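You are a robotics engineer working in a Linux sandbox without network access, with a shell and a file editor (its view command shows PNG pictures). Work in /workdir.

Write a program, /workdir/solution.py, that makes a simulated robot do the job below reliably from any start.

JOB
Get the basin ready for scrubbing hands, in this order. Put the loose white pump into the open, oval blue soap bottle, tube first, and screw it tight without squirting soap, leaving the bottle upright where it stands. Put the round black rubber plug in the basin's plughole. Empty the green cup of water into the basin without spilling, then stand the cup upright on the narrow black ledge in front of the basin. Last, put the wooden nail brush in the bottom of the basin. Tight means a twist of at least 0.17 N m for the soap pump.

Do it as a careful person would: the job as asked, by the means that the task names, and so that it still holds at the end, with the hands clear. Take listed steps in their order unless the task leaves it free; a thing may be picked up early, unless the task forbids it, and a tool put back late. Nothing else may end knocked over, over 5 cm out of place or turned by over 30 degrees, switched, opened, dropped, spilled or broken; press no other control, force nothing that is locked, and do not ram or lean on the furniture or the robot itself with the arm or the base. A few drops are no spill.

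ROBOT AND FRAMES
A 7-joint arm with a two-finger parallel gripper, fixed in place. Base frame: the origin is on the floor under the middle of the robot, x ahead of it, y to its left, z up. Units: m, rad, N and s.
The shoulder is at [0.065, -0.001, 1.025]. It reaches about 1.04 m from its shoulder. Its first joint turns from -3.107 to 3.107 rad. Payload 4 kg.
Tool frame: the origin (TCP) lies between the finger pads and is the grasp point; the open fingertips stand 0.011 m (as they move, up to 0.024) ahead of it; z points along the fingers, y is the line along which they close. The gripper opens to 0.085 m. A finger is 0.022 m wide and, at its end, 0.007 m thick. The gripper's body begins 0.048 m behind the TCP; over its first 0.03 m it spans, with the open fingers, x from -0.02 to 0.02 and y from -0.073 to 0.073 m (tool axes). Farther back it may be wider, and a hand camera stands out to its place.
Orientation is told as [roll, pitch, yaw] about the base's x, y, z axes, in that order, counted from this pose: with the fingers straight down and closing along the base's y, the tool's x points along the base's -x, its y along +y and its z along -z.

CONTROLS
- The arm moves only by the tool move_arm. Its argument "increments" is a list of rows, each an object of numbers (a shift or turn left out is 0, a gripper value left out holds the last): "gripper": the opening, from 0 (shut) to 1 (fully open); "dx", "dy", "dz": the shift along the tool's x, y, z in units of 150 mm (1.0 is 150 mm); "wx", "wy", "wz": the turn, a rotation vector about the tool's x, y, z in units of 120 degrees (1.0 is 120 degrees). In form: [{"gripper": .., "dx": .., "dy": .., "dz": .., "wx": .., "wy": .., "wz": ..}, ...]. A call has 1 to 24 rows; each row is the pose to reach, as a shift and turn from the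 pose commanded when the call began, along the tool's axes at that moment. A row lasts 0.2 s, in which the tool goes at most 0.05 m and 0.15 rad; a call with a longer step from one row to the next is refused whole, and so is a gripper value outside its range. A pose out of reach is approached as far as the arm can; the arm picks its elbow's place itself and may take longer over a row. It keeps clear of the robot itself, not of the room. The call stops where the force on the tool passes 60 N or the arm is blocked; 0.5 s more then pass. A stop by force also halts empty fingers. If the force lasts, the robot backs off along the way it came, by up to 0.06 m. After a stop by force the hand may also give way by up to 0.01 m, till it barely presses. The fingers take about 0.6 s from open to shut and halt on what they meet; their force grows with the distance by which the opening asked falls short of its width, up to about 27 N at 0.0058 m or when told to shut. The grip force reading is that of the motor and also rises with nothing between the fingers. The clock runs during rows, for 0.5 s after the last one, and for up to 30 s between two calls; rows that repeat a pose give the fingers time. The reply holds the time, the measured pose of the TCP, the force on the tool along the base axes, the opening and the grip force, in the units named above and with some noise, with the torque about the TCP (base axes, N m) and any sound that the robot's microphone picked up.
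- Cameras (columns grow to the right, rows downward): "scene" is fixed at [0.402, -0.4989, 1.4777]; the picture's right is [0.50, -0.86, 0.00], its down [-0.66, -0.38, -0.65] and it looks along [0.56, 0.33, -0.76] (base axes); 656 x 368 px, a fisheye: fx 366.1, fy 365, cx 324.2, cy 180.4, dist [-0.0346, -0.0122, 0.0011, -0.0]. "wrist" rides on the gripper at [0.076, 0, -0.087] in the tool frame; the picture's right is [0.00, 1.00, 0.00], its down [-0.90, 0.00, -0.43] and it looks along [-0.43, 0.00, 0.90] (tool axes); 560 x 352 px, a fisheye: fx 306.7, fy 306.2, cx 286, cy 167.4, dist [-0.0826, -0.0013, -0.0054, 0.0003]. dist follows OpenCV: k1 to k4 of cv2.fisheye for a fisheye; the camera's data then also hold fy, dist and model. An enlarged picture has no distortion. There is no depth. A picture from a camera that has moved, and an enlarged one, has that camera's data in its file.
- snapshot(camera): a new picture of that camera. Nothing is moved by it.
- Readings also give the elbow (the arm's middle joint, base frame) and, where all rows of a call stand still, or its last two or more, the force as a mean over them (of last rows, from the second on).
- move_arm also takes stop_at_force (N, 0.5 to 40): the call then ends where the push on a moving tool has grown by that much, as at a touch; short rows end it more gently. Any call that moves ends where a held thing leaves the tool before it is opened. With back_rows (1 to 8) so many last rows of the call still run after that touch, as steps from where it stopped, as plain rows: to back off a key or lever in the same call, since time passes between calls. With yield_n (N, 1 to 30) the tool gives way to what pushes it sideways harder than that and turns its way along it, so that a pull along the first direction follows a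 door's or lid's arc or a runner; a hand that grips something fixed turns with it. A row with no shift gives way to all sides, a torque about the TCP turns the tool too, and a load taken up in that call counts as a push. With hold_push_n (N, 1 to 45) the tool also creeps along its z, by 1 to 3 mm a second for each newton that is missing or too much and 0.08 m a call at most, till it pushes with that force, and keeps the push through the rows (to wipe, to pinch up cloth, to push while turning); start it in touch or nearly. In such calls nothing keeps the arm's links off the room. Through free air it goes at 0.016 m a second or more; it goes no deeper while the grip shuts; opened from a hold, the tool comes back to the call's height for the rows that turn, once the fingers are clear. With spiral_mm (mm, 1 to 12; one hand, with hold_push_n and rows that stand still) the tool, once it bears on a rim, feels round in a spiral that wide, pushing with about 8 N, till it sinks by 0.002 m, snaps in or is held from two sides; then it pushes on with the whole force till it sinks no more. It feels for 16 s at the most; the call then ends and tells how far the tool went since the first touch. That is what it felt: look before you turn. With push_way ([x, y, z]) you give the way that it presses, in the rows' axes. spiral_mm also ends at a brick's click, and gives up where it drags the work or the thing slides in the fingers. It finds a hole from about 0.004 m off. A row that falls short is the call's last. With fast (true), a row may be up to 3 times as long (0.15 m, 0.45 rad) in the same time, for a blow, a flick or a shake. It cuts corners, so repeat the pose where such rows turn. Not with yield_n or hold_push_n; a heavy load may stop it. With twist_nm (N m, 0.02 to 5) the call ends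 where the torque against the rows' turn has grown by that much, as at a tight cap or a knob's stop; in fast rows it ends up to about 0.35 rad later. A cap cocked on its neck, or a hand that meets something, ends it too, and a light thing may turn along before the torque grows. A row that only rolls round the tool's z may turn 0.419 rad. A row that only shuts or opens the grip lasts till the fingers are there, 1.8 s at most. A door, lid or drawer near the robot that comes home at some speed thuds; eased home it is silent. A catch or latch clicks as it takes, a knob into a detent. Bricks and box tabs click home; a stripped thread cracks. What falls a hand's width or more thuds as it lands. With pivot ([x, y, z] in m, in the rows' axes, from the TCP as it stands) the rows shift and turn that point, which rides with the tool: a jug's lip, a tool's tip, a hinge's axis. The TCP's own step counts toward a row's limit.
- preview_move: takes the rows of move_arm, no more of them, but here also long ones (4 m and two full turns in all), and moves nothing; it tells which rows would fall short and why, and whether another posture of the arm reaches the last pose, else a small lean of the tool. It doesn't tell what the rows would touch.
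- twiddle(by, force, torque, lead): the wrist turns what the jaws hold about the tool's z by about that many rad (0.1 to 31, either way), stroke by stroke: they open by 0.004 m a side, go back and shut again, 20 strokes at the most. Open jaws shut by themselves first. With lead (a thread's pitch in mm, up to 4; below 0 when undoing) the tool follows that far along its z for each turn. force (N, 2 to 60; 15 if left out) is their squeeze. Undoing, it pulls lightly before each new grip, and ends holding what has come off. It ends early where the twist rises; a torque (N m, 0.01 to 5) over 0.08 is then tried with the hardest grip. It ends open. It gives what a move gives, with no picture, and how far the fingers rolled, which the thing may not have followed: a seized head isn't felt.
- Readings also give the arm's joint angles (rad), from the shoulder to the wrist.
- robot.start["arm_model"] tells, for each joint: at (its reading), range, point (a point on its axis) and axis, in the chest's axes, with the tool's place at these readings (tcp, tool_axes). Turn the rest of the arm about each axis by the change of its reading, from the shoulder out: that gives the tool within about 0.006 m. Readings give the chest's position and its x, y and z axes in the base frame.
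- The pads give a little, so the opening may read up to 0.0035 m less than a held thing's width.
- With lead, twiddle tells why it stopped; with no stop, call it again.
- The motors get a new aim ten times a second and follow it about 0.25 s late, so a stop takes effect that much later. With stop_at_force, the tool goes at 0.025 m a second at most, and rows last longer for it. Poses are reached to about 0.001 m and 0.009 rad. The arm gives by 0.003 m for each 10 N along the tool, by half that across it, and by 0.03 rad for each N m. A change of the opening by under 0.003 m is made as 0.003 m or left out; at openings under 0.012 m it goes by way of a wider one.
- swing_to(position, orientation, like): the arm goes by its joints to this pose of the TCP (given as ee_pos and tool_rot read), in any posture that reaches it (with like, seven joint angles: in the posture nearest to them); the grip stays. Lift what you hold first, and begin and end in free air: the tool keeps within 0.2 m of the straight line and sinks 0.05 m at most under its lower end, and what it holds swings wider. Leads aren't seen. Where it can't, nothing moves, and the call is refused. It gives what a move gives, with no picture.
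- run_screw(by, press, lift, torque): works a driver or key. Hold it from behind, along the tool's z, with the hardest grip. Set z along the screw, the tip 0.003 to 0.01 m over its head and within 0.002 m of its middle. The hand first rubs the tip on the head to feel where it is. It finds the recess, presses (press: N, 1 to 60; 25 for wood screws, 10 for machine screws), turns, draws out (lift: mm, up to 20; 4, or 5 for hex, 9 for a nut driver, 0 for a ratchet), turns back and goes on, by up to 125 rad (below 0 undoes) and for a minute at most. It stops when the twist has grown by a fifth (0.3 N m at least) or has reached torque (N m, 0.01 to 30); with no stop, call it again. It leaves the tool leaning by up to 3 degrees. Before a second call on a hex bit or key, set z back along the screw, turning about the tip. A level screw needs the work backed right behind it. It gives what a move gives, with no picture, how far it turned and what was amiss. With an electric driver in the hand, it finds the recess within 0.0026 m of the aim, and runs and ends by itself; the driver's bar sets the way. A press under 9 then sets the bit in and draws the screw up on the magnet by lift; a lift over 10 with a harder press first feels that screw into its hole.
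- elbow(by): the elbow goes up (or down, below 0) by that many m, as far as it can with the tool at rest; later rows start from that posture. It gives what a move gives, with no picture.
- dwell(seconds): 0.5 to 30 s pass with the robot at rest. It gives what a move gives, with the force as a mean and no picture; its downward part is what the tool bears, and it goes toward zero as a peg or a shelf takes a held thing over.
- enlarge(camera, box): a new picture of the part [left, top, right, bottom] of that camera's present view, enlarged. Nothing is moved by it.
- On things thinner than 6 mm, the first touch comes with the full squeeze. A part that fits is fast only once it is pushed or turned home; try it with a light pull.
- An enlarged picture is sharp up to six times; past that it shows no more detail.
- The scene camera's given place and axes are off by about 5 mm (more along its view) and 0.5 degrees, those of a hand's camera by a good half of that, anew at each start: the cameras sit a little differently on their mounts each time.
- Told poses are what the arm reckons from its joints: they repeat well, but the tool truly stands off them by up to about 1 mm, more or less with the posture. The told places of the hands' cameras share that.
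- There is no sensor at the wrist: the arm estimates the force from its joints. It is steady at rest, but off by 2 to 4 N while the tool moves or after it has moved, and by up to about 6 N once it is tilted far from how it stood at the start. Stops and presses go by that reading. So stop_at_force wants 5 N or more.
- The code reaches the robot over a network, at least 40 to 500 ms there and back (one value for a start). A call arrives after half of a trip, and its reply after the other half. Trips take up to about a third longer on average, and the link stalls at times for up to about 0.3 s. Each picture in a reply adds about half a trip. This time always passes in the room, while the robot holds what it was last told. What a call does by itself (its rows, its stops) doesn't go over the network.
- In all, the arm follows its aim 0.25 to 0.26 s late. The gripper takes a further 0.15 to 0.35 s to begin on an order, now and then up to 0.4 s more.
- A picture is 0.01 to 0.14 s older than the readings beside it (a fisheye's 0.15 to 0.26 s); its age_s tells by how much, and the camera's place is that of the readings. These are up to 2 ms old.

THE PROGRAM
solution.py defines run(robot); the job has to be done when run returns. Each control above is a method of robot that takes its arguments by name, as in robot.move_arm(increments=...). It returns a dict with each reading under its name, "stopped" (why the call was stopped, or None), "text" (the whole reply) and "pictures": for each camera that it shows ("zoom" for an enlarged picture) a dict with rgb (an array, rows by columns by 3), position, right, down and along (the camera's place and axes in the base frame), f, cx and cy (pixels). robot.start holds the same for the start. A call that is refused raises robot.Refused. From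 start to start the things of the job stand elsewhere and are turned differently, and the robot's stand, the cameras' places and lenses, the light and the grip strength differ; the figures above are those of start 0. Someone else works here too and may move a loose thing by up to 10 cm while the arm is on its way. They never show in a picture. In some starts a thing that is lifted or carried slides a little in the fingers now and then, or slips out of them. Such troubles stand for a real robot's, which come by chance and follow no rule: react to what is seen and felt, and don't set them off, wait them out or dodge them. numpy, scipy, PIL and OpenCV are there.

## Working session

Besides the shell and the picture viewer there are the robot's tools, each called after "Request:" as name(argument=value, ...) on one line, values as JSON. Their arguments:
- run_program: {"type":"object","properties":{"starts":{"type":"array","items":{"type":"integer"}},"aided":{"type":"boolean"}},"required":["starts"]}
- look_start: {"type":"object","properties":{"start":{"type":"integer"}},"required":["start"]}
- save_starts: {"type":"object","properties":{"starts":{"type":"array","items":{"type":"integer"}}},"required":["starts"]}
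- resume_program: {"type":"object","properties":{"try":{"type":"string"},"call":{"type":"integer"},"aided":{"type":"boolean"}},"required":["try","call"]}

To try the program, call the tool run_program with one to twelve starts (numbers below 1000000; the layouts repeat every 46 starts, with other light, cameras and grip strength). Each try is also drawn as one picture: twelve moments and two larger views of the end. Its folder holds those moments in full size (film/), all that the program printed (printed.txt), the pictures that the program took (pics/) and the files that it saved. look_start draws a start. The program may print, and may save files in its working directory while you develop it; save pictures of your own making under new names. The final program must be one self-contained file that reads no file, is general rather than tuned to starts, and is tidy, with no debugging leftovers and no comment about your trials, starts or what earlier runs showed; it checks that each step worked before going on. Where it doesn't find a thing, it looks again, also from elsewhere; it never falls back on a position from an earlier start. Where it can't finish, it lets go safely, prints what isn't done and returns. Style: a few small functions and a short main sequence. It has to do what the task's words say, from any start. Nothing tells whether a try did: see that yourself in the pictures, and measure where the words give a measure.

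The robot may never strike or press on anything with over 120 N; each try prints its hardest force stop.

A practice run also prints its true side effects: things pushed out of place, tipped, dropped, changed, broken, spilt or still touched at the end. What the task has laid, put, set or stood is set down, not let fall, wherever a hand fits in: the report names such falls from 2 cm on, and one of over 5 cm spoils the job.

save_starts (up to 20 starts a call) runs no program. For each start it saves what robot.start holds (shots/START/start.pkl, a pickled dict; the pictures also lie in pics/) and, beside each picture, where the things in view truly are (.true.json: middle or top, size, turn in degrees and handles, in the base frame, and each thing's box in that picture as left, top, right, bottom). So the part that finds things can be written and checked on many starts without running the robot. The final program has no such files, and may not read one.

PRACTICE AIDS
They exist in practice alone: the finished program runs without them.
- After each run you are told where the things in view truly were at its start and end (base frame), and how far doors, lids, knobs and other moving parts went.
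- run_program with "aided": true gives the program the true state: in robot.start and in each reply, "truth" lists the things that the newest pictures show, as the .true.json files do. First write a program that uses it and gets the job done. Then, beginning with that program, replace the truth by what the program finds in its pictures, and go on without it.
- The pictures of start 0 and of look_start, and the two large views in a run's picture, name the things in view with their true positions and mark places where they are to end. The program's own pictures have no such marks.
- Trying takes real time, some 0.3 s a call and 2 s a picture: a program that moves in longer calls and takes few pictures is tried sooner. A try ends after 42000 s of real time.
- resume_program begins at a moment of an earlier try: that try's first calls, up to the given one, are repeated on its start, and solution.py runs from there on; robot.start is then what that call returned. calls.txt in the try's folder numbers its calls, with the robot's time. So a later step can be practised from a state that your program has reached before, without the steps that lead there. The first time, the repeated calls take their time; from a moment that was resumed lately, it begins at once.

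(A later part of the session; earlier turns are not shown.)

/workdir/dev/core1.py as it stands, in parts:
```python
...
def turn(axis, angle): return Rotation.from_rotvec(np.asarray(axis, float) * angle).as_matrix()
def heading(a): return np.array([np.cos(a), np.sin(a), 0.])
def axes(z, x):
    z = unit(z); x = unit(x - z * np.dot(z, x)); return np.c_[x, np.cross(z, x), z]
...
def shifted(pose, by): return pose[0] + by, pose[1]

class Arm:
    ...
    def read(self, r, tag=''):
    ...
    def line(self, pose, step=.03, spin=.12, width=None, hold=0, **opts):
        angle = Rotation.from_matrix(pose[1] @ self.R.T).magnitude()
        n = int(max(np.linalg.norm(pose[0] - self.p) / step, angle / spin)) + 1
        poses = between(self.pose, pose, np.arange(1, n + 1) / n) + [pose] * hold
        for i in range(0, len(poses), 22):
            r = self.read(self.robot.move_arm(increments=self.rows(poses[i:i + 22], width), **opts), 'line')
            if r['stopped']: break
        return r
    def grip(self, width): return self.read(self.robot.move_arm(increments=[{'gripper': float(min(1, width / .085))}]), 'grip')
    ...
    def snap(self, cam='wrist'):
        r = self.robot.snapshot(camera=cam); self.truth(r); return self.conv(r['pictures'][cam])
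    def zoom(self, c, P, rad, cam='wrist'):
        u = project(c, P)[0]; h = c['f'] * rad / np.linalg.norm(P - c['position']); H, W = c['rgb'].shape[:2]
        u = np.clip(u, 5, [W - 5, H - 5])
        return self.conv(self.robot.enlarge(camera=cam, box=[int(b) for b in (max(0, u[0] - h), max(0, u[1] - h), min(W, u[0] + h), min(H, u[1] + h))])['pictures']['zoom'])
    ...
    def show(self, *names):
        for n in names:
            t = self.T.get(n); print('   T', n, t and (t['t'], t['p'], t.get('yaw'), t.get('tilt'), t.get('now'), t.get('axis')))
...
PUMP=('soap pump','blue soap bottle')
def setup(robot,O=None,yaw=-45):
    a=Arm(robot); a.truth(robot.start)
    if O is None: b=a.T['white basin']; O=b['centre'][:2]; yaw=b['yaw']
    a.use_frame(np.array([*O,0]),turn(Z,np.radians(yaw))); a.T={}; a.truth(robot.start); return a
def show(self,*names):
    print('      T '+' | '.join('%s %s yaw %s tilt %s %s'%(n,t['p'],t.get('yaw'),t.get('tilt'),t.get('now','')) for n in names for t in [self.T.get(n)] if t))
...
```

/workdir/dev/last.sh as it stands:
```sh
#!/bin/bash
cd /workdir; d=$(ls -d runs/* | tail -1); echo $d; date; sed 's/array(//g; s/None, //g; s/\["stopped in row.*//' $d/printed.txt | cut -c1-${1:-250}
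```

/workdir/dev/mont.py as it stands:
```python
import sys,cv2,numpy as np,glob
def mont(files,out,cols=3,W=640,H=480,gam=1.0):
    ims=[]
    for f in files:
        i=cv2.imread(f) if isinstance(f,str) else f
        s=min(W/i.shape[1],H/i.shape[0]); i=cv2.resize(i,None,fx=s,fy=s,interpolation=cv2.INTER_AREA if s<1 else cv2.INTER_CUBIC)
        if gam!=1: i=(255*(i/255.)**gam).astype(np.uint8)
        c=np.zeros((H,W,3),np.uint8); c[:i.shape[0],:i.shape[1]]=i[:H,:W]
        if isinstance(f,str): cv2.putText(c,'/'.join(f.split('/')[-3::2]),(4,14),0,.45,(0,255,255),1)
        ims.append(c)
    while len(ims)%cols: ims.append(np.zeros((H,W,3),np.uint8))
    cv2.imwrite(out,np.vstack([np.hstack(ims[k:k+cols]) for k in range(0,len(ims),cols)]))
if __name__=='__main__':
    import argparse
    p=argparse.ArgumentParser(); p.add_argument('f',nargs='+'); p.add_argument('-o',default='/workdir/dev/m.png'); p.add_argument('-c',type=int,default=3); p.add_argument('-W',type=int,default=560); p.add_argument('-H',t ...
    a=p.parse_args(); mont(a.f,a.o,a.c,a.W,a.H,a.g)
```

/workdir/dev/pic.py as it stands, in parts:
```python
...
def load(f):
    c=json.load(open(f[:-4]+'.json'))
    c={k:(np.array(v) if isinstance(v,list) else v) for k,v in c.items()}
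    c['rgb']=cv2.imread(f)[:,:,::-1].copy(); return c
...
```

```bash
/workdir/dev/last.sh 230 | sed 's/ q \[[^]]* \(-\?[0-9.]*\) *\]/ q7 \1/'
```

```text
runs/009_start1
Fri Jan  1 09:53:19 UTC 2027
line t 39.6 p [ 0.0701 -0.2957  1.0231] q7  F [ 2.7 -0.1 -1. ] M [0.13 0.37 0.11] w 0.05 0.1  
[[ 1.0355  0.2728  0.      1.8184 -0.      1.0504  2.4903]]
  ik [ 1.04  0.25  0.    1.78 -0.    1.11  2.49] [0.]
swing t 50.2 p [ 0.0151 -0.2491  0.984 ] q7 2.48 F [-0.7  0.6  0.4] M [-0.06 -0.01  0.17] w 0.05 0.0  
      T soap pump [ 0.0156 -0.2489  0.817 ] yaw 112.0 tilt 0  | blue soap bottle [ 0.0156 -0.2489  0.805 ] yaw -56.0 tilt 0 
line t 52.1 p [ 0.0158 -0.2489  0.8772] q7  F [-0.2  1.1  0.5] M [-0.21 -0.03  0.25] w 0.05 0.1  
grip t 53.4 p [ 0.0159 -0.249   0.8771] q7  F [-0.4  1.6  1. ] M [-0.23  0.13  0.27] w 0.0283 26.9  
      T soap pump [ 0.0156 -0.2489  0.817 ] yaw 112.0 tilt 0  | blue soap bottle [ 0.0156 -0.2489  0.805 ] yaw -56.0 tilt 0 
line t 55.5 p [ 0.0156 -0.2493  0.8768] q7  F [-0.3  0.7  3.5] M [-0.28 -0.23 -0.02] w 0.0283 26.9  
      T soap pump [ 0.0156 -0.2489  0.817 ] yaw 67.0 tilt 0  | blue soap bottle [ 0.0156 -0.2489  0.805 ] yaw -77.0 tilt 0 
line t 58.6 p [ 0.0156 -0.2487  0.8766] q7 1.12 F [-0.9  0.1  5.9] M [-0.21 -0.12  0.16] w 0.0283 26.7  
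      T soap pump [ 0.0156 -0.2489  0.816 ] yaw 22.0 tilt 0  | blue soap bottle [ 0.0156 -0.2489  0.805 ] yaw -96.0 tilt 0 
line t 60.7 p [ 0.0162 -0.2485  0.8764] q7 0.44 F [0.4 1.2 3.5] M [-0.13 -0.18  0.08] w 0.0283 26.9  
      T soap pump [ 0.0163 -0.2482  0.816 ] yaw -23.0 tilt 0  | blue soap bottle [ 0.0163 -0.2482  0.805 ] yaw -120.0 tilt 0 
line t 62.8 p [ 0.0157 -0.249   0.8762] q7 -0.24 F [0.4 1.5 0.8] M [-0.08  0.04  0.15] w 0.0283 26.2  
      T soap pump [ 0.0156 -0.2489  0.816 ] yaw -68.0 tilt 0  | blue soap bottle [ 0.0156 -0.2489  0.805 ] yaw -146.0 tilt 0 
grip t 64.4 p [ 0.0158 -0.249   0.8762] q7 -0.24 F [0.1 1.4 0.1] M [-0.06  0.09  0.13] w 0.0504 0.1  
      T soap pump [ 0.0156 -0.2489  0.816 ] yaw -68.0 tilt 0  | blue soap bottle [ 0.0156 -0.2489  0.805 ] yaw -146.0 tilt 0 
line t 65.9 p [ 0.0155 -0.2493  0.943 ] q7 -0.35 F [-0.   0.8 -1.1] M [-0.01  0.12  0.11] w 0.0504 0.0  
line t 69.0 p [ 0.0158 -0.2486  0.9433] q7 1.07 F [0.1 1.  0.6] M [-0.08 -0.13  0.13] w 0.0504 0.0  
line t 72.0 p [ 0.0161 -0.249   0.9432] q7 2.52 F [-0.8  1.1  0.5] M [-0.11 -0.14  0.1 ] w 0.0504 0.0  
line t 73.5 p [ 0.0154 -0.2492  0.8757] q7 2.54 F [0.4 1.3 0. ] M [-0.3   0.18  0.06] w 0.0504 0.0  
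grip t 75.6 p [ 0.0153 -0.249   0.876 ] q7 2.54 F [0.5 1.2 0.2] M [-0.24  0.13  0.1 ] w 0.0283 27.0  
      T soap pump [ 0.0156 -0.2489  0.816 ] yaw -68.0 tilt 0  | blue soap bottle [ 0.0156 -0.2489  0.805 ] yaw -146.0 tilt 0 
line t 77.7 p [ 0.015  -0.2489  0.8756] q7 1.85 F [-0.1 -1.6  8.8] M [-0.17 -0.1   0.15] w 0.0283 26.1  
      T soap pump [ 0.0156 -0.2489  0.816 ] yaw -112.0 tilt 0  | blue soap bottle [ 0.0156 -0.2489  0.805 ] yaw -147.0 tilt 0 
line t 79.8 p [ 0.0146 -0.2482  0.8751] q7 1.16 F [-0.8  0.7 10.5] M [-0.35 -0.12  0.18] w 0.0283 26.8  
      T soap pump [ 0.0148 -0.2482  0.815 ] yaw -158.0 tilt 0  | blue soap bottle [ 0.0148 -0.2482  0.805 ] yaw -148.0 tilt 0 
line t 82.0 p [ 0.0148 -0.2479  0.8748] q7 0.48 F [-0.3  0.7  8.4] M [-0.39 -0.01  0.19] w 0.0283 26.5  
      T soap pump [ 0.0148 -0.2482  0.815 ] yaw 157.0 tilt 0  | blue soap bottle [ 0.0148 -0.2482  0.805 ] yaw -149.0 tilt 0 
line t 84.1 p [ 0.0153 -0.247   0.8743] q7 -0.18 F [ 1.1  0.8 12. ] M [ 0.05 -0.02  0.23] w 0.0283 27.1  
      T soap pump [ 0.0156 -0.2475  0.814 ] yaw 112.0 tilt 0  | blue soap bottle [ 0.0156 -0.2475  0.805 ] yaw -150.0 tilt 0 
grip t 86.0 p [ 0.0153 -0.2472  0.8744] q7 -0.19 F [-0.9  0.8  1.1] M [-0.08 -0.2   0.22] w 0.0504 0.1  
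      T soap pump [ 0.0156 -0.2475  0.814 ] yaw 112.0 tilt 0  | blue soap bottle [ 0.0156 -0.2475  0.805 ] yaw -150.0 tilt 0 
line t 87.5 p [ 0.0155 -0.2494  0.9373] q7  F [-1.6  1.7 -0.9] M [-0.3  -0.26 -0.01] w 0.0504 0.2  
line t 90.6 p [ 0.015  -0.2489  0.9367] q7 1.09 F [-0.6  1.1  0.9] M [-0.1  -0.13  0.28] w 0.0504 0.1  
line t 93.7 p [ 0.0148 -0.2496  0.9366] q7 2.54 F [-1.   1.1  0.1] M [-0.18 -0.22  0.15] w 0.0504 0.0  
line t 95.3 p [ 0.0166 -0.2474  0.8741] q7 2.58 F [ 0.1  1.5 -0.1] M [-0.3  -0.01  0.  ] w 0.0504 0.1  
grip t 97.0 p [ 0.0165 -0.2474  0.8742] q7 2.58 F [-0.2  1.5 -0.2] M [-0.32 -0.08  0.02] w 0.0283 26.5  
      T soap pump [ 0.0163 -0.2482  0.815 ] yaw 112.0 tilt 0  | blue soap bottle [ 0.0163 -0.2482  0.805 ] yaw -150.0 tilt 0 
line t 100.0 p [ 0.0168 -0.2472  0.8738] q7 1.89 F [ 3.  -0.7 13.3] M [-0.4  -0.02  0.21] w 0.0283 26.0  
      T soap pump [ 0.0156 -0.2475  0.814 ] yaw 67.0 tilt 0  | blue soap bottle [ 0.0156 -0.2475  0.805 ] yaw -152.0 tilt 0 
line t 102.2 p [ 0.0157 -0.2473  0.8731] q7 1.21 F [ 0.3 -2.3 14. ] M [-0.14 -0.11  0.12] w 0.0283 26.9  
      T soap pump [ 0.0148 -0.2468  0.814 ] yaw 22.0 tilt 0  | blue soap bottle [ 0.0148 -0.2468  0.805 ] yaw -154.0 tilt 0 
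line t 104.2 p [ 0.0148 -0.2461  0.8729] q7 0.54 F [-0.5 -1.3 16.7] M [-0.35  0.13  0.06] w 0.0283 26.1  
      T soap pump [ 0.0148 -0.2454  0.813 ] yaw -23.0 tilt 0  | blue soap bottle [ 0.0148 -0.2454  0.805 ] yaw -158.0 tilt 0 
line t 106.7 p [ 0.0142 -0.2461  0.8725] q7 -0.12 F [-3.4 -0.4 15.6] M [-0.2  -0.1   0.29] w 0.0283 26.7  
      T soap pump [ 0.0148 -0.2454  0.813 ] yaw -67.0 tilt 0  | blue soap bottle [ 0.0148 -0.2454  0.805 ] yaw -158.0 tilt 0 
grip t 108.6 p [ 0.0144 -0.2464  0.8726] q7 -0.12 F [-0.3  0.6  1. ] M [-0.1  -0.01  0.3 ] w 0.0504 0.1  
      T soap pump [ 0.0148 -0.2454  0.813 ] yaw -67.0 tilt 0  | blue soap bottle [ 0.0148 -0.2454  0.805 ] yaw -158.0 tilt 0 
line t 110.0 p [ 0.0166 -0.246   0.9334] q7 -0.24 F [-0.5  0.4 -0.3] M [-0.04  0.05  0.24] w 0.0504 0.1  
line t 113.1 p [ 0.0163 -0.2458  0.9331] q7 1.15 F [-0.5 -0.1  0.6] M [-0.01  0.04  0.07] w 0.0504 0.1  
line t 116.2 p [ 0.0165 -0.2462  0.9331] q7 2.57 F [-0.2  0.2  0.5] M [-0.06  0.12  0.11] w 0.0504 0.1  
line t 117.7 p [ 0.0156 -0.2452  0.8734] q7 2.59 F [-0.1  2.   1.1] M [-0.4   0.09  0.13] w 0.0504 0.1  
grip t 119.6 p [ 0.0151 -0.2451  0.8736] q7 2.59 F [0.4 1.5 1.1] M [-0.14  0.14  0.38] w 0.0283 26.9  
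      T soap pump [ 0.0148 -0.2454  0.813 ] yaw -67.0 tilt 0  | blue soap bottle [ 0.0148 -0.2454  0.805 ] yaw -158.0 tilt 0 
line t 121.7 p [ 0.0151 -0.2448  0.8734] q7 1.92 F [ 0.4 -1.8 15.3] M [ 0.11 -0.11  0.42] w 0.0283 26.9  
      T soap pump [ 0.0148 -0.2454  0.813 ] yaw -112.0 tilt 0  | blue soap bottle [ 0.0148 -0.2454  0.805 ] yaw -160.0 tilt 0 
line t 123.8 p [ 0.0144 -0.2432  0.8728] q7 1.25 F [ 0.4  0.4 13.7] M [-0.06  0.24  0.28] w 0.0283 26.9  
      T soap pump [ 0.0141 -0.2432  0.813 ] yaw -156.0 tilt 0  | blue soap bottle [ 0.0141 -0.2432  0.805 ] yaw 160.0 tilt 0 
line t 125.9 p [ 0.0144 -0.2438  0.8721] q7 0.58 F [ 1.2  1.1 13.6] M [-0.02  0.3   0.32] w 0.0283 26.7  
      T soap pump [ 0.0141 -0.2432  0.813 ] yaw 161.0 tilt 0  | blue soap bottle [ 0.0141 -0.2432  0.805 ] yaw 118.0 tilt 0 
line t 128.0 p [ 0.0144 -0.2432  0.8715] q7 -0.09 F [-1.  -0.1 15.5] M [-0.15  0.01  0.08] w 0.0283 27.1  
      T soap pump [ 0.0148 -0.2425  0.813 ] yaw 117.0 tilt 0  | blue soap bottle [ 0.0148 -0.2425  0.805 ] yaw 75.0 tilt 0 
grip t 130.0 p [ 0.0147 -0.2425  0.8716] q7 -0.09 F [-1.8  0.6  0. ] M [-0.23 -0.24  0.12] w 0.0504 0.0  
      T soap pump [ 0.0148 -0.2425  0.813 ] yaw 117.0 tilt 0  | blue soap bottle [ 0.0148 -0.2425  0.805 ] yaw 75.0 tilt 0 
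line t 131.6 p [ 0.015  -0.2454  0.9334] q7 -0.22 F [-0.1  0.4  0.3] M [-0.21  0.01  0.03] w 0.0504 0.1  
line t 134.7 p [ 0.0154 -0.2445  0.9334] q7 1.14 F [-1.   1.1  0.5] M [-0.23 -0.1   0.12] w 0.0504 0.1  
line t 137.8 p [ 0.0148 -0.245   0.9332] q7 2.56 F [-0.9 -0.1  0.6] M [ 0.08 -0.04  0.19] w 0.0504 0.1  
line t 139.2 p [ 0.0153 -0.2453  1.0336] q7 2.52 F [-0.2  0.5 -0.4] M [-0.06  0.08  0.07] w 0.0504 0.0  
      T soap pump [ 0.0148 -0.2425  0.813 ] yaw 117.0 tilt 0  | blue soap bottle [ 0.0148 -0.2425  0.805 ] yaw 75.0 tilt 0 
```

```bash
cd /workdir; grep -n " 12[12]\.[0-9] s" runs/009_start1/calls.txt
cat >> dev/core1.py <<'E'
_log=open('log.txt','w',buffering=1); _print=print
def print(*a,**k): _print(*a,**k,file=_log)
E
cat > dev/last.sh <<'E'
#!/bin/bash
cd /workdir; d=$(ls -d runs/* | tail -1); echo $d; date; f=$(find $d -name log.txt); sed 's/array(//g; s/None, //g; s/\["stopped in row.*//; s/; the commanded pose now.*//' $f | cut -c1-${1:-250}
E
cat > dev/e5.py <<'E'
def mz(a,n=8):
    v=[]
    for _ in range(n):
        a.read(a.robot.dwell(seconds=.5)); v.append([a.moment[2],a.force[2]])
    v=np.array(v); print('    Mz',v[:,0].round(2),'mean %.3f'%v[:,0].mean(),'Fz %.1f'%v[:,1].mean(),'z %.4f'%a.p[2])
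def run(robot):
    a=setup(robot,(.421,.520))
    mz(a)
    for P in (15,25,35,45):
        print('PRESS',P)
        a.line(a.pose,hold=8,hold_push_n=P); mz(a)
        for k in range(2):
            r=a.line((a.p,turn(Z,-.25)@a.R),spin=.05,hold_push_n=P); mz(a); c=a.snap(); a.show(*PUMP)
    a.zoom(c,a.p-.02*Z,.04)
    a.grip(.05); mz(a); c=a.snap(); a.show(*PUMP)
E
cat dev/core1.py dev/e5.py > solution.py
```

```text
85:85 121.7 s move_arm
86:86 121.9 s snapshot
```

Request:
resume_program(try="runs/009_start1", call=86, aided=true)

```text
start 1: the program ran to its end; ended at 281 s after 135 calls; force stops 0; side effects: none; picture: runs/010_start1/film.png
truly, at the start (base frame, m): blue soap bottle middle [0.254, 0.334, 0.805], turned -51.0 degrees; rubber basin plug middle [0.39, 0.233, 0.763], turned -177.0 degrees; plughole top [0.419, 0.514, 0.772], turned -45.0 degrees; plastic cup middle [0.598, -0.011, 0.794], turned 35.0 degrees; white basin middle [0.421, 0.52, 0.808], turned -45.0 degrees; basin ledge top [0.249, 0.348, 0.744], turned -45.0 degrees; nail brush middle [0.153, 0.439, 0.761], turned -49.0 degrees; basin top [0.421, 0.52, 0.78], turned -45.0 degrees; soap pump head middle [0.328, 0.243, 0.755], slid to -0.0 (shut 0.0, open 0.011); soap pump middle [0.3, 0.32, 0.758], turned 26.0 degrees
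truly, at the end (base frame, m): blue soap bottle middle [0.263, 0.341, 0.805], turned 117.0 degrees; rubber basin plug middle [0.39, 0.233, 0.763], turned -177.0 degrees; plughole top [0.419, 0.514, 0.772], turned -45.0 degrees; plastic cup middle [0.598, -0.011, 0.794], turned 35.0 degrees; white basin middle [0.421, 0.52, 0.808], turned -45.0 degrees; basin ledge top [0.249, 0.348, 0.744], turned -45.0 degrees; nail brush middle [0.153, 0.439, 0.761], turned -49.0 degrees; basin top [0.421, 0.52, 0.78], turned -45.0 degrees; soap pump middle [0.263, 0.341, 0.813], turned 156.0 degrees; soap pump head middle [0.267, 0.349, 0.895], slid to -0.0 (shut 0.0, open 0.011); tap knob middle [0.497, 0.59, 1.034], turned to 0.0 degrees (shut 0.0, open 90.0)
truly, parts that move: soap pump head slides from 0 (shut) to 11 (open) mm: -0 at the start, -0 to 0.4 on the way, -0 at the end; tap knob turns from 0 (shut) to 90 (open) degrees: 0 at the start, 0 to 0 on the way, 0 at the end
```

```bash
/workdir/dev/last.sh 230 | sed 's/ q \[[^]]*\]//'
```

```text
runs/010_start1
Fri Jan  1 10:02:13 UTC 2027
    Mz [0.4  0.38 0.36 0.36 0.33 0.33 0.32 0.32] mean 0.350 Fz 15.3 z 0.8731
PRESS 15
line t 133.7 p [ 0.0149 -0.2447  0.8731] F [ 0.8 -2.3 15.6] M [ 0.14 -0.1   0.3 ] w 0.0283 26.7  
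    Mz [0.29 0.28 0.29 0.29 0.28 0.27 0.28 0.26] mean 0.280 Fz 15.4 z 0.8731
line t 144.8 p [ 0.0144 -0.2432  0.873 ] F [-1.3  1.1 15.4] M [-0.17 -0.3   0.38] w 0.0283 26.6  
    Mz [0.36 0.35 0.33 0.33 0.32 0.3  0.3  0.29] mean 0.323 Fz 15.2 z 0.8729
      T soap pump [ 0.0141 -0.2432  0.813 ] yaw -126.0 tilt 0  | blue soap bottle [ 0.0141 -0.2432  0.805 ] yaw -173.0 tilt 0 
line t 156.2 p [ 0.0144 -0.2435  0.8727] F [-1.2  1.2 15.4] M [-0.09 -0.13  0.24] w 0.0283 26.6  
    Mz [0.24 0.21 0.19 0.19 0.19 0.18 0.16 0.17] mean 0.191 Fz 15.5 z 0.8726
      T soap pump [ 0.0141 -0.2432  0.813 ] yaw -140.0 tilt 0  | blue soap bottle [ 0.0141 -0.2432  0.805 ] yaw 175.0 tilt 0 
PRESS 25
line t 168.3 p [ 0.0145 -0.2436  0.8725] F [-0.3 -1.1 24.7] M [-0.16 -0.06  0.13] w 0.0283 27.0  
    Mz [0.13 0.14 0.14 0.14 0.12 0.12 0.13 0.12] mean 0.130 Fz 24.6 z 0.8724
line t 179.4 p [ 0.014  -0.2434  0.8703] F [ 0.2 -0.6 22.5] M [-0.45 -0.04  0.41] w 0.0279 27.1  
    Mz [0.39 0.36 0.34 0.35 0.33 0.32 0.31 0.3 ] mean 0.338 Fz 22.4 z 0.8702
      T soap pump [ 0.0141 -0.2432  0.813 ] yaw -145.0 tilt 0  | blue soap bottle [ 0.0141 -0.2432  0.805 ] yaw 173.0 tilt 0 
line t 190.8 p [ 0.0143 -0.2425  0.8698] F [ 0.1  0.6 23.1] M [-0.06 -0.04  0.48] w 0.0275 26.8  
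    Mz [0.47 0.43 0.4  0.39 0.37 0.35 0.35 0.32] mean 0.385 Fz 23.2 z 0.8697
      T soap pump [ 0.0141 -0.2418  0.813 ] yaw -157.0 tilt 0  | blue soap bottle [ 0.0141 -0.2418  0.805 ] yaw 164.0 tilt 0 
PRESS 35
line t 202.8 p [ 0.0143 -0.2425  0.8697] F [ 1.5 -2.5 34.9] M [-0.16 -0.07  0.32] w 0.0275 27.2  
    Mz [0.3  0.3  0.28 0.28 0.27 0.27 0.27 0.26] mean 0.279 Fz 34.7 z 0.8696
line t 214.0 p [ 0.0139 -0.2413  0.8676] F [-0.1  0.3 34. ] M [-0.42 -0.06  0.6 ] w 0.0279 26.8  
    Mz [0.56 0.49 0.46 0.43 0.41 0.4  0.38 0.35] mean 0.435 Fz 34.0 z 0.8676
      T soap pump [ 0.0134 -0.2411  0.813 ] yaw -166.0 tilt 0  | blue soap bottle [ 0.0134 -0.2411  0.805 ] yaw 156.0 tilt 0 
line t 225.4 p [ 0.0138 -0.2413  0.8674] F [ 0.1  0.4 34.6] M [-0.33  0.27  0.43] w 0.0279 26.9  
    Mz [0.37 0.33 0.29 0.27 0.27 0.21 0.2  0.19] mean 0.266 Fz 34.7 z 0.8674
      T soap pump [ 0.0134 -0.2411  0.813 ] yaw -179.0 tilt 0  | blue soap bottle [ 0.0134 -0.2411  0.805 ] yaw 143.0 tilt 0 
PRESS 45
line t 237.3 p [ 0.0138 -0.2413  0.8674] F [ 0.  -2.  44.2] M [-0.35  0.17  0.14] w 0.0279 26.9  
    Mz [0.13 0.12 0.11 0.11 0.1  0.09 0.07 0.08] mean 0.101 Fz 44.1 z 0.8673
line t 248.2 p [ 0.013  -0.2384  0.8666] F [-3.1 -0.1 45.8] M [-0.13 -0.52  0.44] w 0.0283 26.3  
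    Mz [0.33 0.2  0.12 0.09 0.07 0.06 0.05 0.04] mean 0.120 Fz 45.8 z 0.8665
      T soap pump [ 0.0141 -0.239   0.813 ] yaw 172.0 tilt 0  | blue soap bottle [ 0.0141 -0.239   0.805 ] yaw 133.0 tilt 0 
line t 259.8 p [ 0.0145 -0.2371  0.8666] F [ 1.3  3.8 44. ] M [ 0.   -0.27  0.56] w 0.0288 26.8  
    Mz [0.36 0.24 0.16 0.15 0.11 0.1  0.1  0.1 ] mean 0.165 Fz 44.4 z 0.8666
      T soap pump [ 0.0148 -0.2383  0.813 ] yaw 157.0 tilt 0  | blue soap bottle [ 0.0148 -0.2383  0.805 ] yaw 119.0 tilt 0 
grip t 271.8 p [ 0.0147 -0.2376  0.8671] F [-0.2  1.3  1.4] M [-0.07  0.01  0.14] w 0.0496 0.0  
    Mz [0.14 0.14 0.15 0.13 0.14 0.14 0.14 0.14] mean 0.140 Fz 1.4 z 0.8671
      T soap pump [ 0.0148 -0.2383  0.813 ] yaw 156.0 tilt 0  | blue soap bottle [ 0.0148 -0.2383  0.805 ] yaw 117.0 tilt 0 
```

```bash
cd /workdir; cat > dev/e5.py <<'E'
def st(a,tag):
    print(tag,'t',a.reply['t'],'Mz %.2f'%a.moment[2],'Fz %.1f'%a.force[2],'p',a.p,'yaw',a.reply['tool_rot'][2],'q7',a.q[6],'w',a.width,a.reply['stopped'] or '')
def run(robot):
    a=setup(robot,(.421,.520)); rd=a.read; a.read=lambda r,tag='':rd(r)
    a.grip(.04); st(a,'open')
    for P in (8,12,16,16,20,20,24,24):
        print('PRESS',P)
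        c=a.snap(); a.show(*PUMP)
        a.line((a.T['soap pump']['p']*[1,1,0]+Z*.8735,axes(-Z,heading(a.T['soap pump']['a']+np.pi/2)*np.sign(heading(a.T['soap pump']['a']+np.pi/2)@a.R[:,0])))); a.grip(0); st(a,' shut')
        a.line(a.pose,hold=5,hold_push_n=P); st(a,' push')
        a.line((a.p,turn(Z,-.3)@a.R),spin=.06,hold_push_n=P); st(a,' turn')
        a.grip(.04); st(a,' open')
    c=a.snap(); a.show(*PUMP)
E
cat dev/core1.py dev/e5.py > solution.py; python3 dev/mont.py $(ls runs/010_start1/pics/*.png | tail -n 3) -c 3 -g 0.7 -W 560 -H 400
```

```text
(no output)
```

Request:
resume_program(try="runs/009_start1", call=86, aided=true)

```text
start 1: the program ran to its end; ended at 188 s after 50 calls; force stops 0; side effects: none; picture: runs/011_start1/film.png
truly, at the start (base frame, m): blue soap bottle middle [0.254, 0.334, 0.805], turned -51.0 degrees; rubber basin plug middle [0.39, 0.233, 0.763], turned -177.0 degrees; plughole top [0.419, 0.514, 0.772], turned -45.0 degrees; plastic cup middle [0.598, -0.011, 0.794], turned 35.0 degrees; white basin middle [0.421, 0.52, 0.808], turned -45.0 degrees; basin ledge top [0.249, 0.348, 0.744], turned -45.0 degrees; nail brush middle [0.153, 0.439, 0.761], turned -49.0 degrees; basin top [0.421, 0.52, 0.78], turned -45.0 degrees; soap pump head middle [0.328, 0.243, 0.755], slid to -0.0 (shut 0.0, open 0.011); soap pump middle [0.3, 0.32, 0.758], turned 26.0 degrees
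truly, at the end (base frame, m): blue soap bottle middle [0.27, 0.345, 0.805], turned 61.0 degrees; rubber basin plug middle [0.39, 0.233, 0.763], turned -177.0 degrees; plughole top [0.419, 0.514, 0.772], turned -45.0 degrees; plastic cup middle [0.598, -0.011, 0.794], turned 35.0 degrees; white basin middle [0.421, 0.52, 0.808], turned -45.0 degrees; basin ledge top [0.249, 0.348, 0.744], turned -45.0 degrees; nail brush middle [0.153, 0.439, 0.761], turned -49.0 degrees; basin top [0.421, 0.52, 0.78], turned -45.0 degrees; soap pump middle [0.27, 0.345, 0.813], turned 105.0 degrees; soap pump head middle [0.278, 0.347, 0.895], slid to -0.0 (shut 0.0, open 0.011); tap knob middle [0.497, 0.59, 1.034], turned to 0.0 degrees (shut 0.0, open 90.0)
truly, parts that move: soap pump head slides from 0 (shut) to 11 (open) mm: -0 at the start, -0 to -0 on the way, -0 at the end; tap knob turns from 0 (shut) to 90 (open) degrees: 0 at the start, 0 to 0 on the way, 0 at the end
```

```bash
/workdir/dev/last.sh 230
```

```text
runs/011_start1
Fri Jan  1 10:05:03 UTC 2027
open t 123.7 Mz 0.11 Fz 0.4 p [ 0.0153 -0.2441  0.8732] yaw -0.396 q7 1.915 w 0.0403 
PRESS 8
      T soap pump [ 0.0141 -0.2447  0.813 ] yaw -112.0 tilt 0  | blue soap bottle [ 0.0141 -0.2447  0.805 ] yaw -160.0 tilt 0 
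 shut t 126.4 Mz 0.14 Fz 0.5 p [ 0.0136 -0.2461  0.8666] yaw -0.387 q7 1.923 w 0.0283 
 push t 128.2 Mz 0.10 Fz 8.3 p [ 0.0131 -0.2457  0.8666] yaw -0.389 q7 1.918 w 0.0283 
 turn t 130.1 Mz 0.22 Fz 7.3 p [ 0.0141 -0.2455  0.8665] yaw -0.689 q7 1.665 w 0.0283 
 open t 131.8 Mz 0.15 Fz 0.9 p [ 0.0141 -0.2456  0.8666] yaw -0.691 q7 1.662 w 0.0403 
PRESS 12
      T soap pump [ 0.0163 -0.2454  0.813 ] yaw -129.0 tilt 0  | blue soap bottle [ 0.0163 -0.2454  0.805 ] yaw -177.0 tilt 0 
 shut t 134.4 Mz 0.22 Fz 0.4 p [ 0.016  -0.2459  0.8696] yaw -0.682 q7 1.67 w 0.0283 
 push t 136.4 Mz 0.19 Fz 11.5 p [ 0.0159 -0.2454  0.8694] yaw -0.682 q7 1.67 w 0.0283 
 turn t 138.3 Mz 0.26 Fz 10.5 p [ 0.0167 -0.2444  0.8693] yaw -0.979 q7 1.415 w 0.0283 
 open t 139.8 Mz 0.13 Fz 0.1 p [ 0.0167 -0.2444  0.8693] yaw -0.981 q7 1.412 w 0.0403 
PRESS 16
      T soap pump [ 0.0163 -0.244   0.813 ] yaw -146.0 tilt 0  | blue soap bottle [ 0.0163 -0.244   0.805 ] yaw 168.0 tilt 0 
 shut t 142.7 Mz -0.04 Fz 0.5 p [ 0.0154 -0.2452  0.8685] yaw -0.972 q7 1.417 w 0.0283 
 push t 144.5 Mz 0.10 Fz 15.9 p [ 0.0157 -0.2444  0.868 ] yaw -0.972 q7 1.417 w 0.0283 
 turn t 146.4 Mz 0.29 Fz 17.0 p [ 0.0146 -0.2432  0.8681] yaw -1.265 q7 1.171 w 0.0283 
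 open t 148.1 Mz 0.34 Fz 0.4 p [ 0.0148 -0.2429  0.8681] yaw -1.264 q7 1.169 w 0.0403 
PRESS 16
      T soap pump [ 0.0156 -0.2447  0.813 ] yaw -162.0 tilt 0  | blue soap bottle [ 0.0156 -0.2447  0.805 ] yaw 154.0 tilt 0 
 shut t 150.5 Mz 0.21 Fz 3.1 p [ 0.0161 -0.2464  0.8662] yaw -1.273 q7 1.157 w 0.0283 
 push t 152.3 Mz 0.17 Fz 15.1 p [ 0.016  -0.2464  0.8662] yaw -1.273 q7 1.155 w 0.0283 
 turn t 154.2 Mz 0.36 Fz 16.2 p [ 0.0168 -0.2447  0.8663] yaw -1.564 q7 0.915 w 0.0283 
 open t 155.9 Mz 0.11 Fz -0.6 p [ 0.0168 -0.2447  0.8664] yaw -1.564 q7 0.911 w 0.0397 
PRESS 20
      T soap pump [ 0.0156 -0.2432  0.813 ] yaw 180.0 tilt 0  | blue soap bottle [ 0.0156 -0.2432  0.805 ] yaw 137.0 tilt 0 
 shut t 158.3 Mz 0.20 Fz -0.1 p [ 0.0156 -0.2454  0.8664] yaw -1.572 q7 0.901 w 0.0283 
 push t 160.2 Mz 0.35 Fz 21.7 p [ 0.0158 -0.2453  0.8664] yaw -1.572 q7 0.901 w 0.0283 
 turn t 162.1 Mz 0.55 Fz 21.5 p [ 0.0137 -0.2424  0.8664] yaw -1.868 q7 0.649 w 0.0283 
 open t 163.8 Mz 0.06 Fz -0.5 p [ 0.0135 -0.2419  0.8663] yaw -1.868 q7 0.648 w 0.0403 
PRESS 20
      T soap pump [ 0.0127 -0.2418  0.813 ] yaw 163.0 tilt 0  | blue soap bottle [ 0.0127 -0.2418  0.805 ] yaw 119.0 tilt 0 
 shut t 166.3 Mz 0.27 Fz 5.2 p [ 0.0144 -0.2452  0.8661] yaw -1.874 q7 0.635 w 0.0283 
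 push t 168.1 Mz 0.29 Fz 20.8 p [ 0.0144 -0.2452  0.8661] yaw -1.874 q7 0.634 w 0.0283 
 turn t 170.0 Mz 0.40 Fz 22.0 p [ 0.0132 -0.2426  0.866 ] yaw -2.169 q7 0.386 w 0.0283 
 open t 171.7 Mz 0.21 Fz 0.3 p [ 0.0135 -0.2426  0.866 ] yaw -2.169 q7 0.384 w 0.0397 
PRESS 24
      T soap pump [ 0.0127 -0.239   0.813 ] yaw 143.0 tilt 0  | blue soap bottle [ 0.0127 -0.239   0.805 ] yaw 100.0 tilt 0 
 shut t 174.1 Mz 0.10 Fz 5.6 p [ 0.0129 -0.2411  0.866 ] yaw -2.223 q7 0.342 w 0.0283 
 push t 175.9 Mz 0.07 Fz 24.3 p [ 0.0129 -0.2411  0.866 ] yaw -2.223 q7 0.34 w 0.0283 
 turn t 177.6 Mz 0.37 Fz 23.6 p [ 0.0133 -0.237   0.866 ] yaw -2.52 q7 0.094 w 0.0283 
 open t 179.3 Mz 0.20 Fz -0.2 p [ 0.0136 -0.2366  0.8659] yaw -2.522 q7 0.091 w 0.0397 
PRESS 24
      T soap pump [ 0.0141 -0.2348  0.813 ] yaw 124.0 tilt 0  | blue soap bottle [ 0.0141 -0.2348  0.805 ] yaw 80.0 tilt 0 
 shut t 181.7 Mz -0.07 Fz 7.5 p [ 0.0134 -0.2395  0.8662] yaw -2.55 q7 0.065 w 0.0283 
 push t 183.6 Mz -0.06 Fz 25.1 p [ 0.0134 -0.2395  0.8662] yaw -2.55 q7 0.065 w 0.0283 
 turn t 185.3 Mz 0.29 Fz 23.4 p [ 0.0143 -0.2348  0.8659] yaw -2.84 q7 -0.175 w 0.0283 
 open t 187.4 Mz 0.22 Fz 0.8 p [ 0.0145 -0.2353  0.8659] yaw -2.84 q7 -0.178 w 0.0397 
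      T soap pump [ 0.017  -0.2305  0.813 ] yaw 105.0 tilt 0  | blue soap bottle [ 0.017  -0.2305  0.805 ] yaw 61.0 tilt 0 
```

View /workdir/dev/m.png

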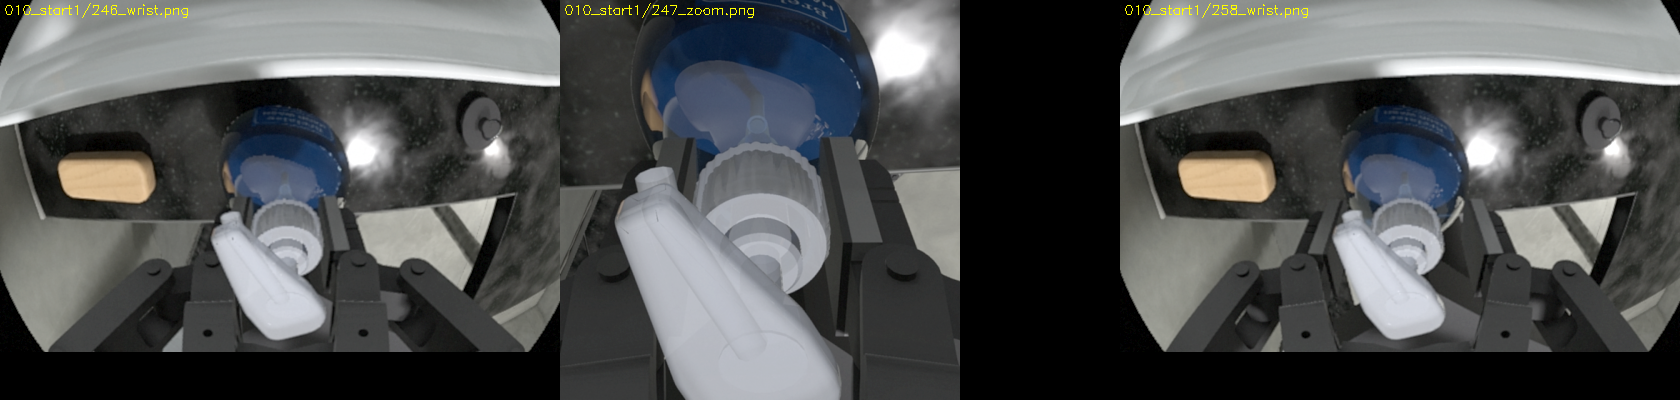

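```bash
cd /workdir; cat > dev/e5.py <<'E'
def st(a,tag):
    print(tag,'t',a.reply['t'],'Mz %.2f'%a.moment[2],'Fz %.1f'%a.force[2],'p',a.p,'yaw',a.reply['tool_rot'][2],'q7',a.q[6],'w',a.width,a.reply['stopped'] or '')
def run(robot):
    a=setup(robot,(.421,.520)); rd=a.read; a.read=lambda r,tag='':rd(r)
    for P in (12,16,20,23):
        a.grip(.04); a.line(shifted(a.pose,.01*Z))
        print('PRESS',P)
        c=a.snap(); a.show(*PUMP)
        a.line((a.T['soap pump']['p']*[1,1,0]+Z*.8735,axes(-Z,heading(a.T['soap pump']['a']+np.pi/2)*np.sign(heading(a.T['soap pump']['a']+np.pi/2)@a.R[:,0])))); a.grip(0); st(a,' shut')
        a.line(a.pose,hold=5,hold_push_n=P); st(a,' push')
        a.line((a.p,turn(Z,-.3)@a.R),spin=.06,hold_push_n=P); st(a,' turn')
        t0=a.reply['t']; o=[]
        for s in (.5,.5,2,4,8,15,25):
            a.read(robot.dwell(seconds=s)); o.append('%.1f:%.2f'%(a.reply['t']-t0,a.moment[2]))
        print(o); st(a,' end')
    c=a.snap(); a.show(*PUMP)
E
cat dev/core1.py dev/e5.py > solution.py
```

```text
(no output)
```

Request:
resume_program(try="runs/009_start1", call=86, aided=true)

```text
start 1: the program ran to its end; ended at 396 s after 57 calls; force stops 0; side effects: soap bottle/cap is still touched; picture: runs/012_start1/film.png
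truly, at the start (base frame, m): blue soap bottle middle [0.254, 0.334, 0.805], turned -51.0 degrees; rubber basin plug middle [0.39, 0.233, 0.763], turned -177.0 degrees; plughole top [0.419, 0.514, 0.772], turned -45.0 degrees; plastic cup middle [0.598, -0.011, 0.794], turned 35.0 degrees; white basin middle [0.421, 0.52, 0.808], turned -45.0 degrees; basin ledge top [0.249, 0.348, 0.744], turned -45.0 degrees; nail brush middle [0.153, 0.439, 0.761], turned -49.0 degrees; basin top [0.421, 0.52, 0.78], turned -45.0 degrees; soap pump head middle [0.328, 0.243, 0.755], slid to -0.0 (shut 0.0, open 0.011); soap pump middle [0.3, 0.32, 0.758], turned 26.0 degrees
truly, at the end (base frame, m): blue soap bottle middle [0.25, 0.334, 0.805], turned 142.0 degrees; rubber basin plug middle [0.39, 0.233, 0.763], turned -177.0 degrees; plughole top [0.419, 0.514, 0.772], turned -45.0 degrees; plastic cup middle [0.598, -0.011, 0.794], turned 35.0 degrees; white basin middle [0.421, 0.52, 0.808], turned -45.0 degrees; basin ledge top [0.249, 0.348, 0.744], turned -45.0 degrees; nail brush middle [0.153, 0.439, 0.761], turned -49.0 degrees; basin top [0.421, 0.52, 0.78], turned -45.0 degrees; soap pump middle [0.25, 0.334, 0.813], turned -176.0 degrees; soap pump head middle [0.249, 0.342, 0.895], slid to -0.0 (shut 0.0, open 0.011); tap knob middle [0.497, 0.59, 1.034], turned to 0.0 degrees (shut 0.0, open 90.0)
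truly, parts that move: soap pump head slides from 0 (shut) to 11 (open) mm: -0 at the start, -0 to -0 on the way, -0 at the end; tap knob turns from 0 (shut) to 90 (open) degrees: 0 at the start, 0 to 0 on the way, 0 at the end
```

```bash
/workdir/dev/last.sh 230
```

```text
runs/012_start1
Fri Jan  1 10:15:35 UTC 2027
PRESS 12
      T soap pump [ 0.0141 -0.2447  0.813 ] yaw -112.0 tilt 0  | blue soap bottle [ 0.0141 -0.2447  0.805 ] yaw -160.0 tilt 0 
 shut t 127.2 Mz 0.08 Fz 1.4 p [ 0.0139 -0.2446  0.8738] yaw -0.38 q7 1.929 w 0.0283 
 push t 129.0 Mz 0.08 Fz 12.1 p [ 0.0139 -0.2446  0.8738] yaw -0.38 q7 1.929 w 0.0283 
 turn t 130.9 Mz 0.26 Fz 11.3 p [ 0.0141 -0.2431  0.8735] yaw -0.675 q7 1.674 w 0.0283 
['1.1:0.30', '2.2:0.29', '4.9:0.28', '9.5:0.25', '18.2:0.22', '33.9:0.20', '59.5:0.20']
 end t 190.4 Mz 0.20 Fz 11.7 p [ 0.0139 -0.2429  0.8734] yaw -0.682 q7 1.669 w 0.0283 
PRESS 16
      T soap pump [ 0.0156 -0.2574  0.816 ] yaw -129.0 tilt 10  | blue soap bottle [ 0.0156 -0.2588  0.809 ] yaw -175.0 tilt 10 
 shut t 195.8 Mz 0.10 Fz 0.8 p [ 0.0162 -0.2579  0.8736] yaw -0.676 q7 1.66 w 0.0296 
 push t 197.6 Mz 0.21 Fz 16.3 p [ 0.0148 -0.2582  0.8731] yaw -0.674 q7 1.662 w 0.0296 
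 turn t 199.5 Mz 0.20 Fz 16.5 p [ 0.0143 -0.2577  0.872 ] yaw -0.974 q7 1.4 w 0.0288 
['1.1:0.18', '2.3:0.17', '5.0:0.17', '9.6:0.16', '18.5:0.17', '34.1:0.18', '59.8:0.18']
 end t 259.3 Mz 0.18 Fz 13.5 p [ 0.0143 -0.2572  0.8714] yaw -0.976 q7 1.393 w 0.0288 
PRESS 20
      T soap pump [ 0.0113 -0.2602  0.813 ] yaw -145.0 tilt 0  | blue soap bottle [ 0.0113 -0.2602  0.805 ] yaw 169.0 tilt 0 
 shut t 264.4 Mz 0.30 Fz 0.3 p [ 0.011  -0.26    0.8735] yaw -0.965 q7 1.384 w 0.0283 
 push t 266.3 Mz 0.30 Fz 19.0 p [ 0.011  -0.26    0.8734] yaw -0.965 q7 1.384 w 0.0283 
 turn t 268.2 Mz 0.18 Fz 18.3 p [ 0.0108 -0.2572  0.8728] yaw -1.26 q7 1.134 w 0.0283 
['1.1:0.17', '2.3:0.15', '4.9:0.11', '9.6:0.08', '18.2:0.04', '33.9:0.01', '59.5:-0.01']
 end t 327.7 Mz -0.01 Fz 18.5 p [ 0.0107 -0.2572  0.8725] yaw -1.267 q7 1.127 w 0.0283 
PRESS 23
      T soap pump [ 0.012  -0.2567  0.813 ] yaw -161.0 tilt 0  | blue soap bottle [ 0.012  -0.2567  0.805 ] yaw 156.0 tilt 0 
 shut t 332.6 Mz 0.22 Fz 2.2 p [ 0.012  -0.257   0.8728] yaw -1.241 q7 1.143 w 0.0283 
 push t 334.4 Mz 0.20 Fz 22.7 p [ 0.0119 -0.2568  0.8727] yaw -1.241 q7 1.141 w 0.0283 
 turn t 336.4 Mz 0.21 Fz 21.4 p [ 0.0109 -0.253   0.8721] yaw -1.525 q7 0.902 w 0.0283 
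['1.2:0.20', '2.3:0.17', '5.0:0.13', '9.6:0.08', '18.3:0.03', '34.0:0.02', '59.6:0.01']
 end t 396.0 Mz 0.01 Fz 21.0 p [ 0.0111 -0.2531  0.8719] yaw -1.532 q7 0.897 w 0.0283 
      T soap pump [ 0.0106 -0.2524  0.813 ] yaw -176.0 tilt 0  | blue soap bottle [ 0.0106 -0.2524  0.805 ] yaw 142.0 tilt 0 
```

```bash
cd /workdir; ls runs/012_start1/pics/*.png | tail -5; python3 dev/mont.py $(ls runs/012_start1/pics/*.png | tail -n 5 | head -3) -c 3 -g 0.7 -W 560 -H 360; python3 - <<'E'
import json,glob,numpy as np
for f in sorted(glob.glob('/workdir/runs/012_start1/pics/*wrist.json'))[-5:]:
    c=json.load(open(f)); print(f[-16:],c['position'],c['along'])
E
cat > dev/e6.py <<'E'
def run(robot):
    a=Arm(robot); a.grip(0); a.read(robot.dwell(seconds=.5)); _print('GRIP',a.reply['gripper_force'],a.width)
E
cat dev/core1.py dev/e6.py > solution.py
```

```text
runs/012_start1/pics/111_wrist.png
runs/012_start1/pics/130_wrist.png
runs/012_start1/pics/148_wrist.png
runs/012_start1/pics/165_wrist.png
runs/012_start1/pics/180_wrist.png
s/111_wrist.json [0.1872, 0.3663, 0.9645] [0.3942, -0.1736, -0.9025]
s/130_wrist.json [0.1979, 0.3854, 0.9658] [0.3334, -0.2693, -0.9036]
s/148_wrist.json [0.2059, 0.3899, 0.9633] [0.2424, -0.3553, -0.9028]
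s/165_wrist.json [0.2216, 0.4008, 0.9613] [0.1257, -0.4085, -0.9041]
s/180_wrist.json [0.2458, 0.4092, 0.9596] [0.0207, -0.4254, -0.9048]
```

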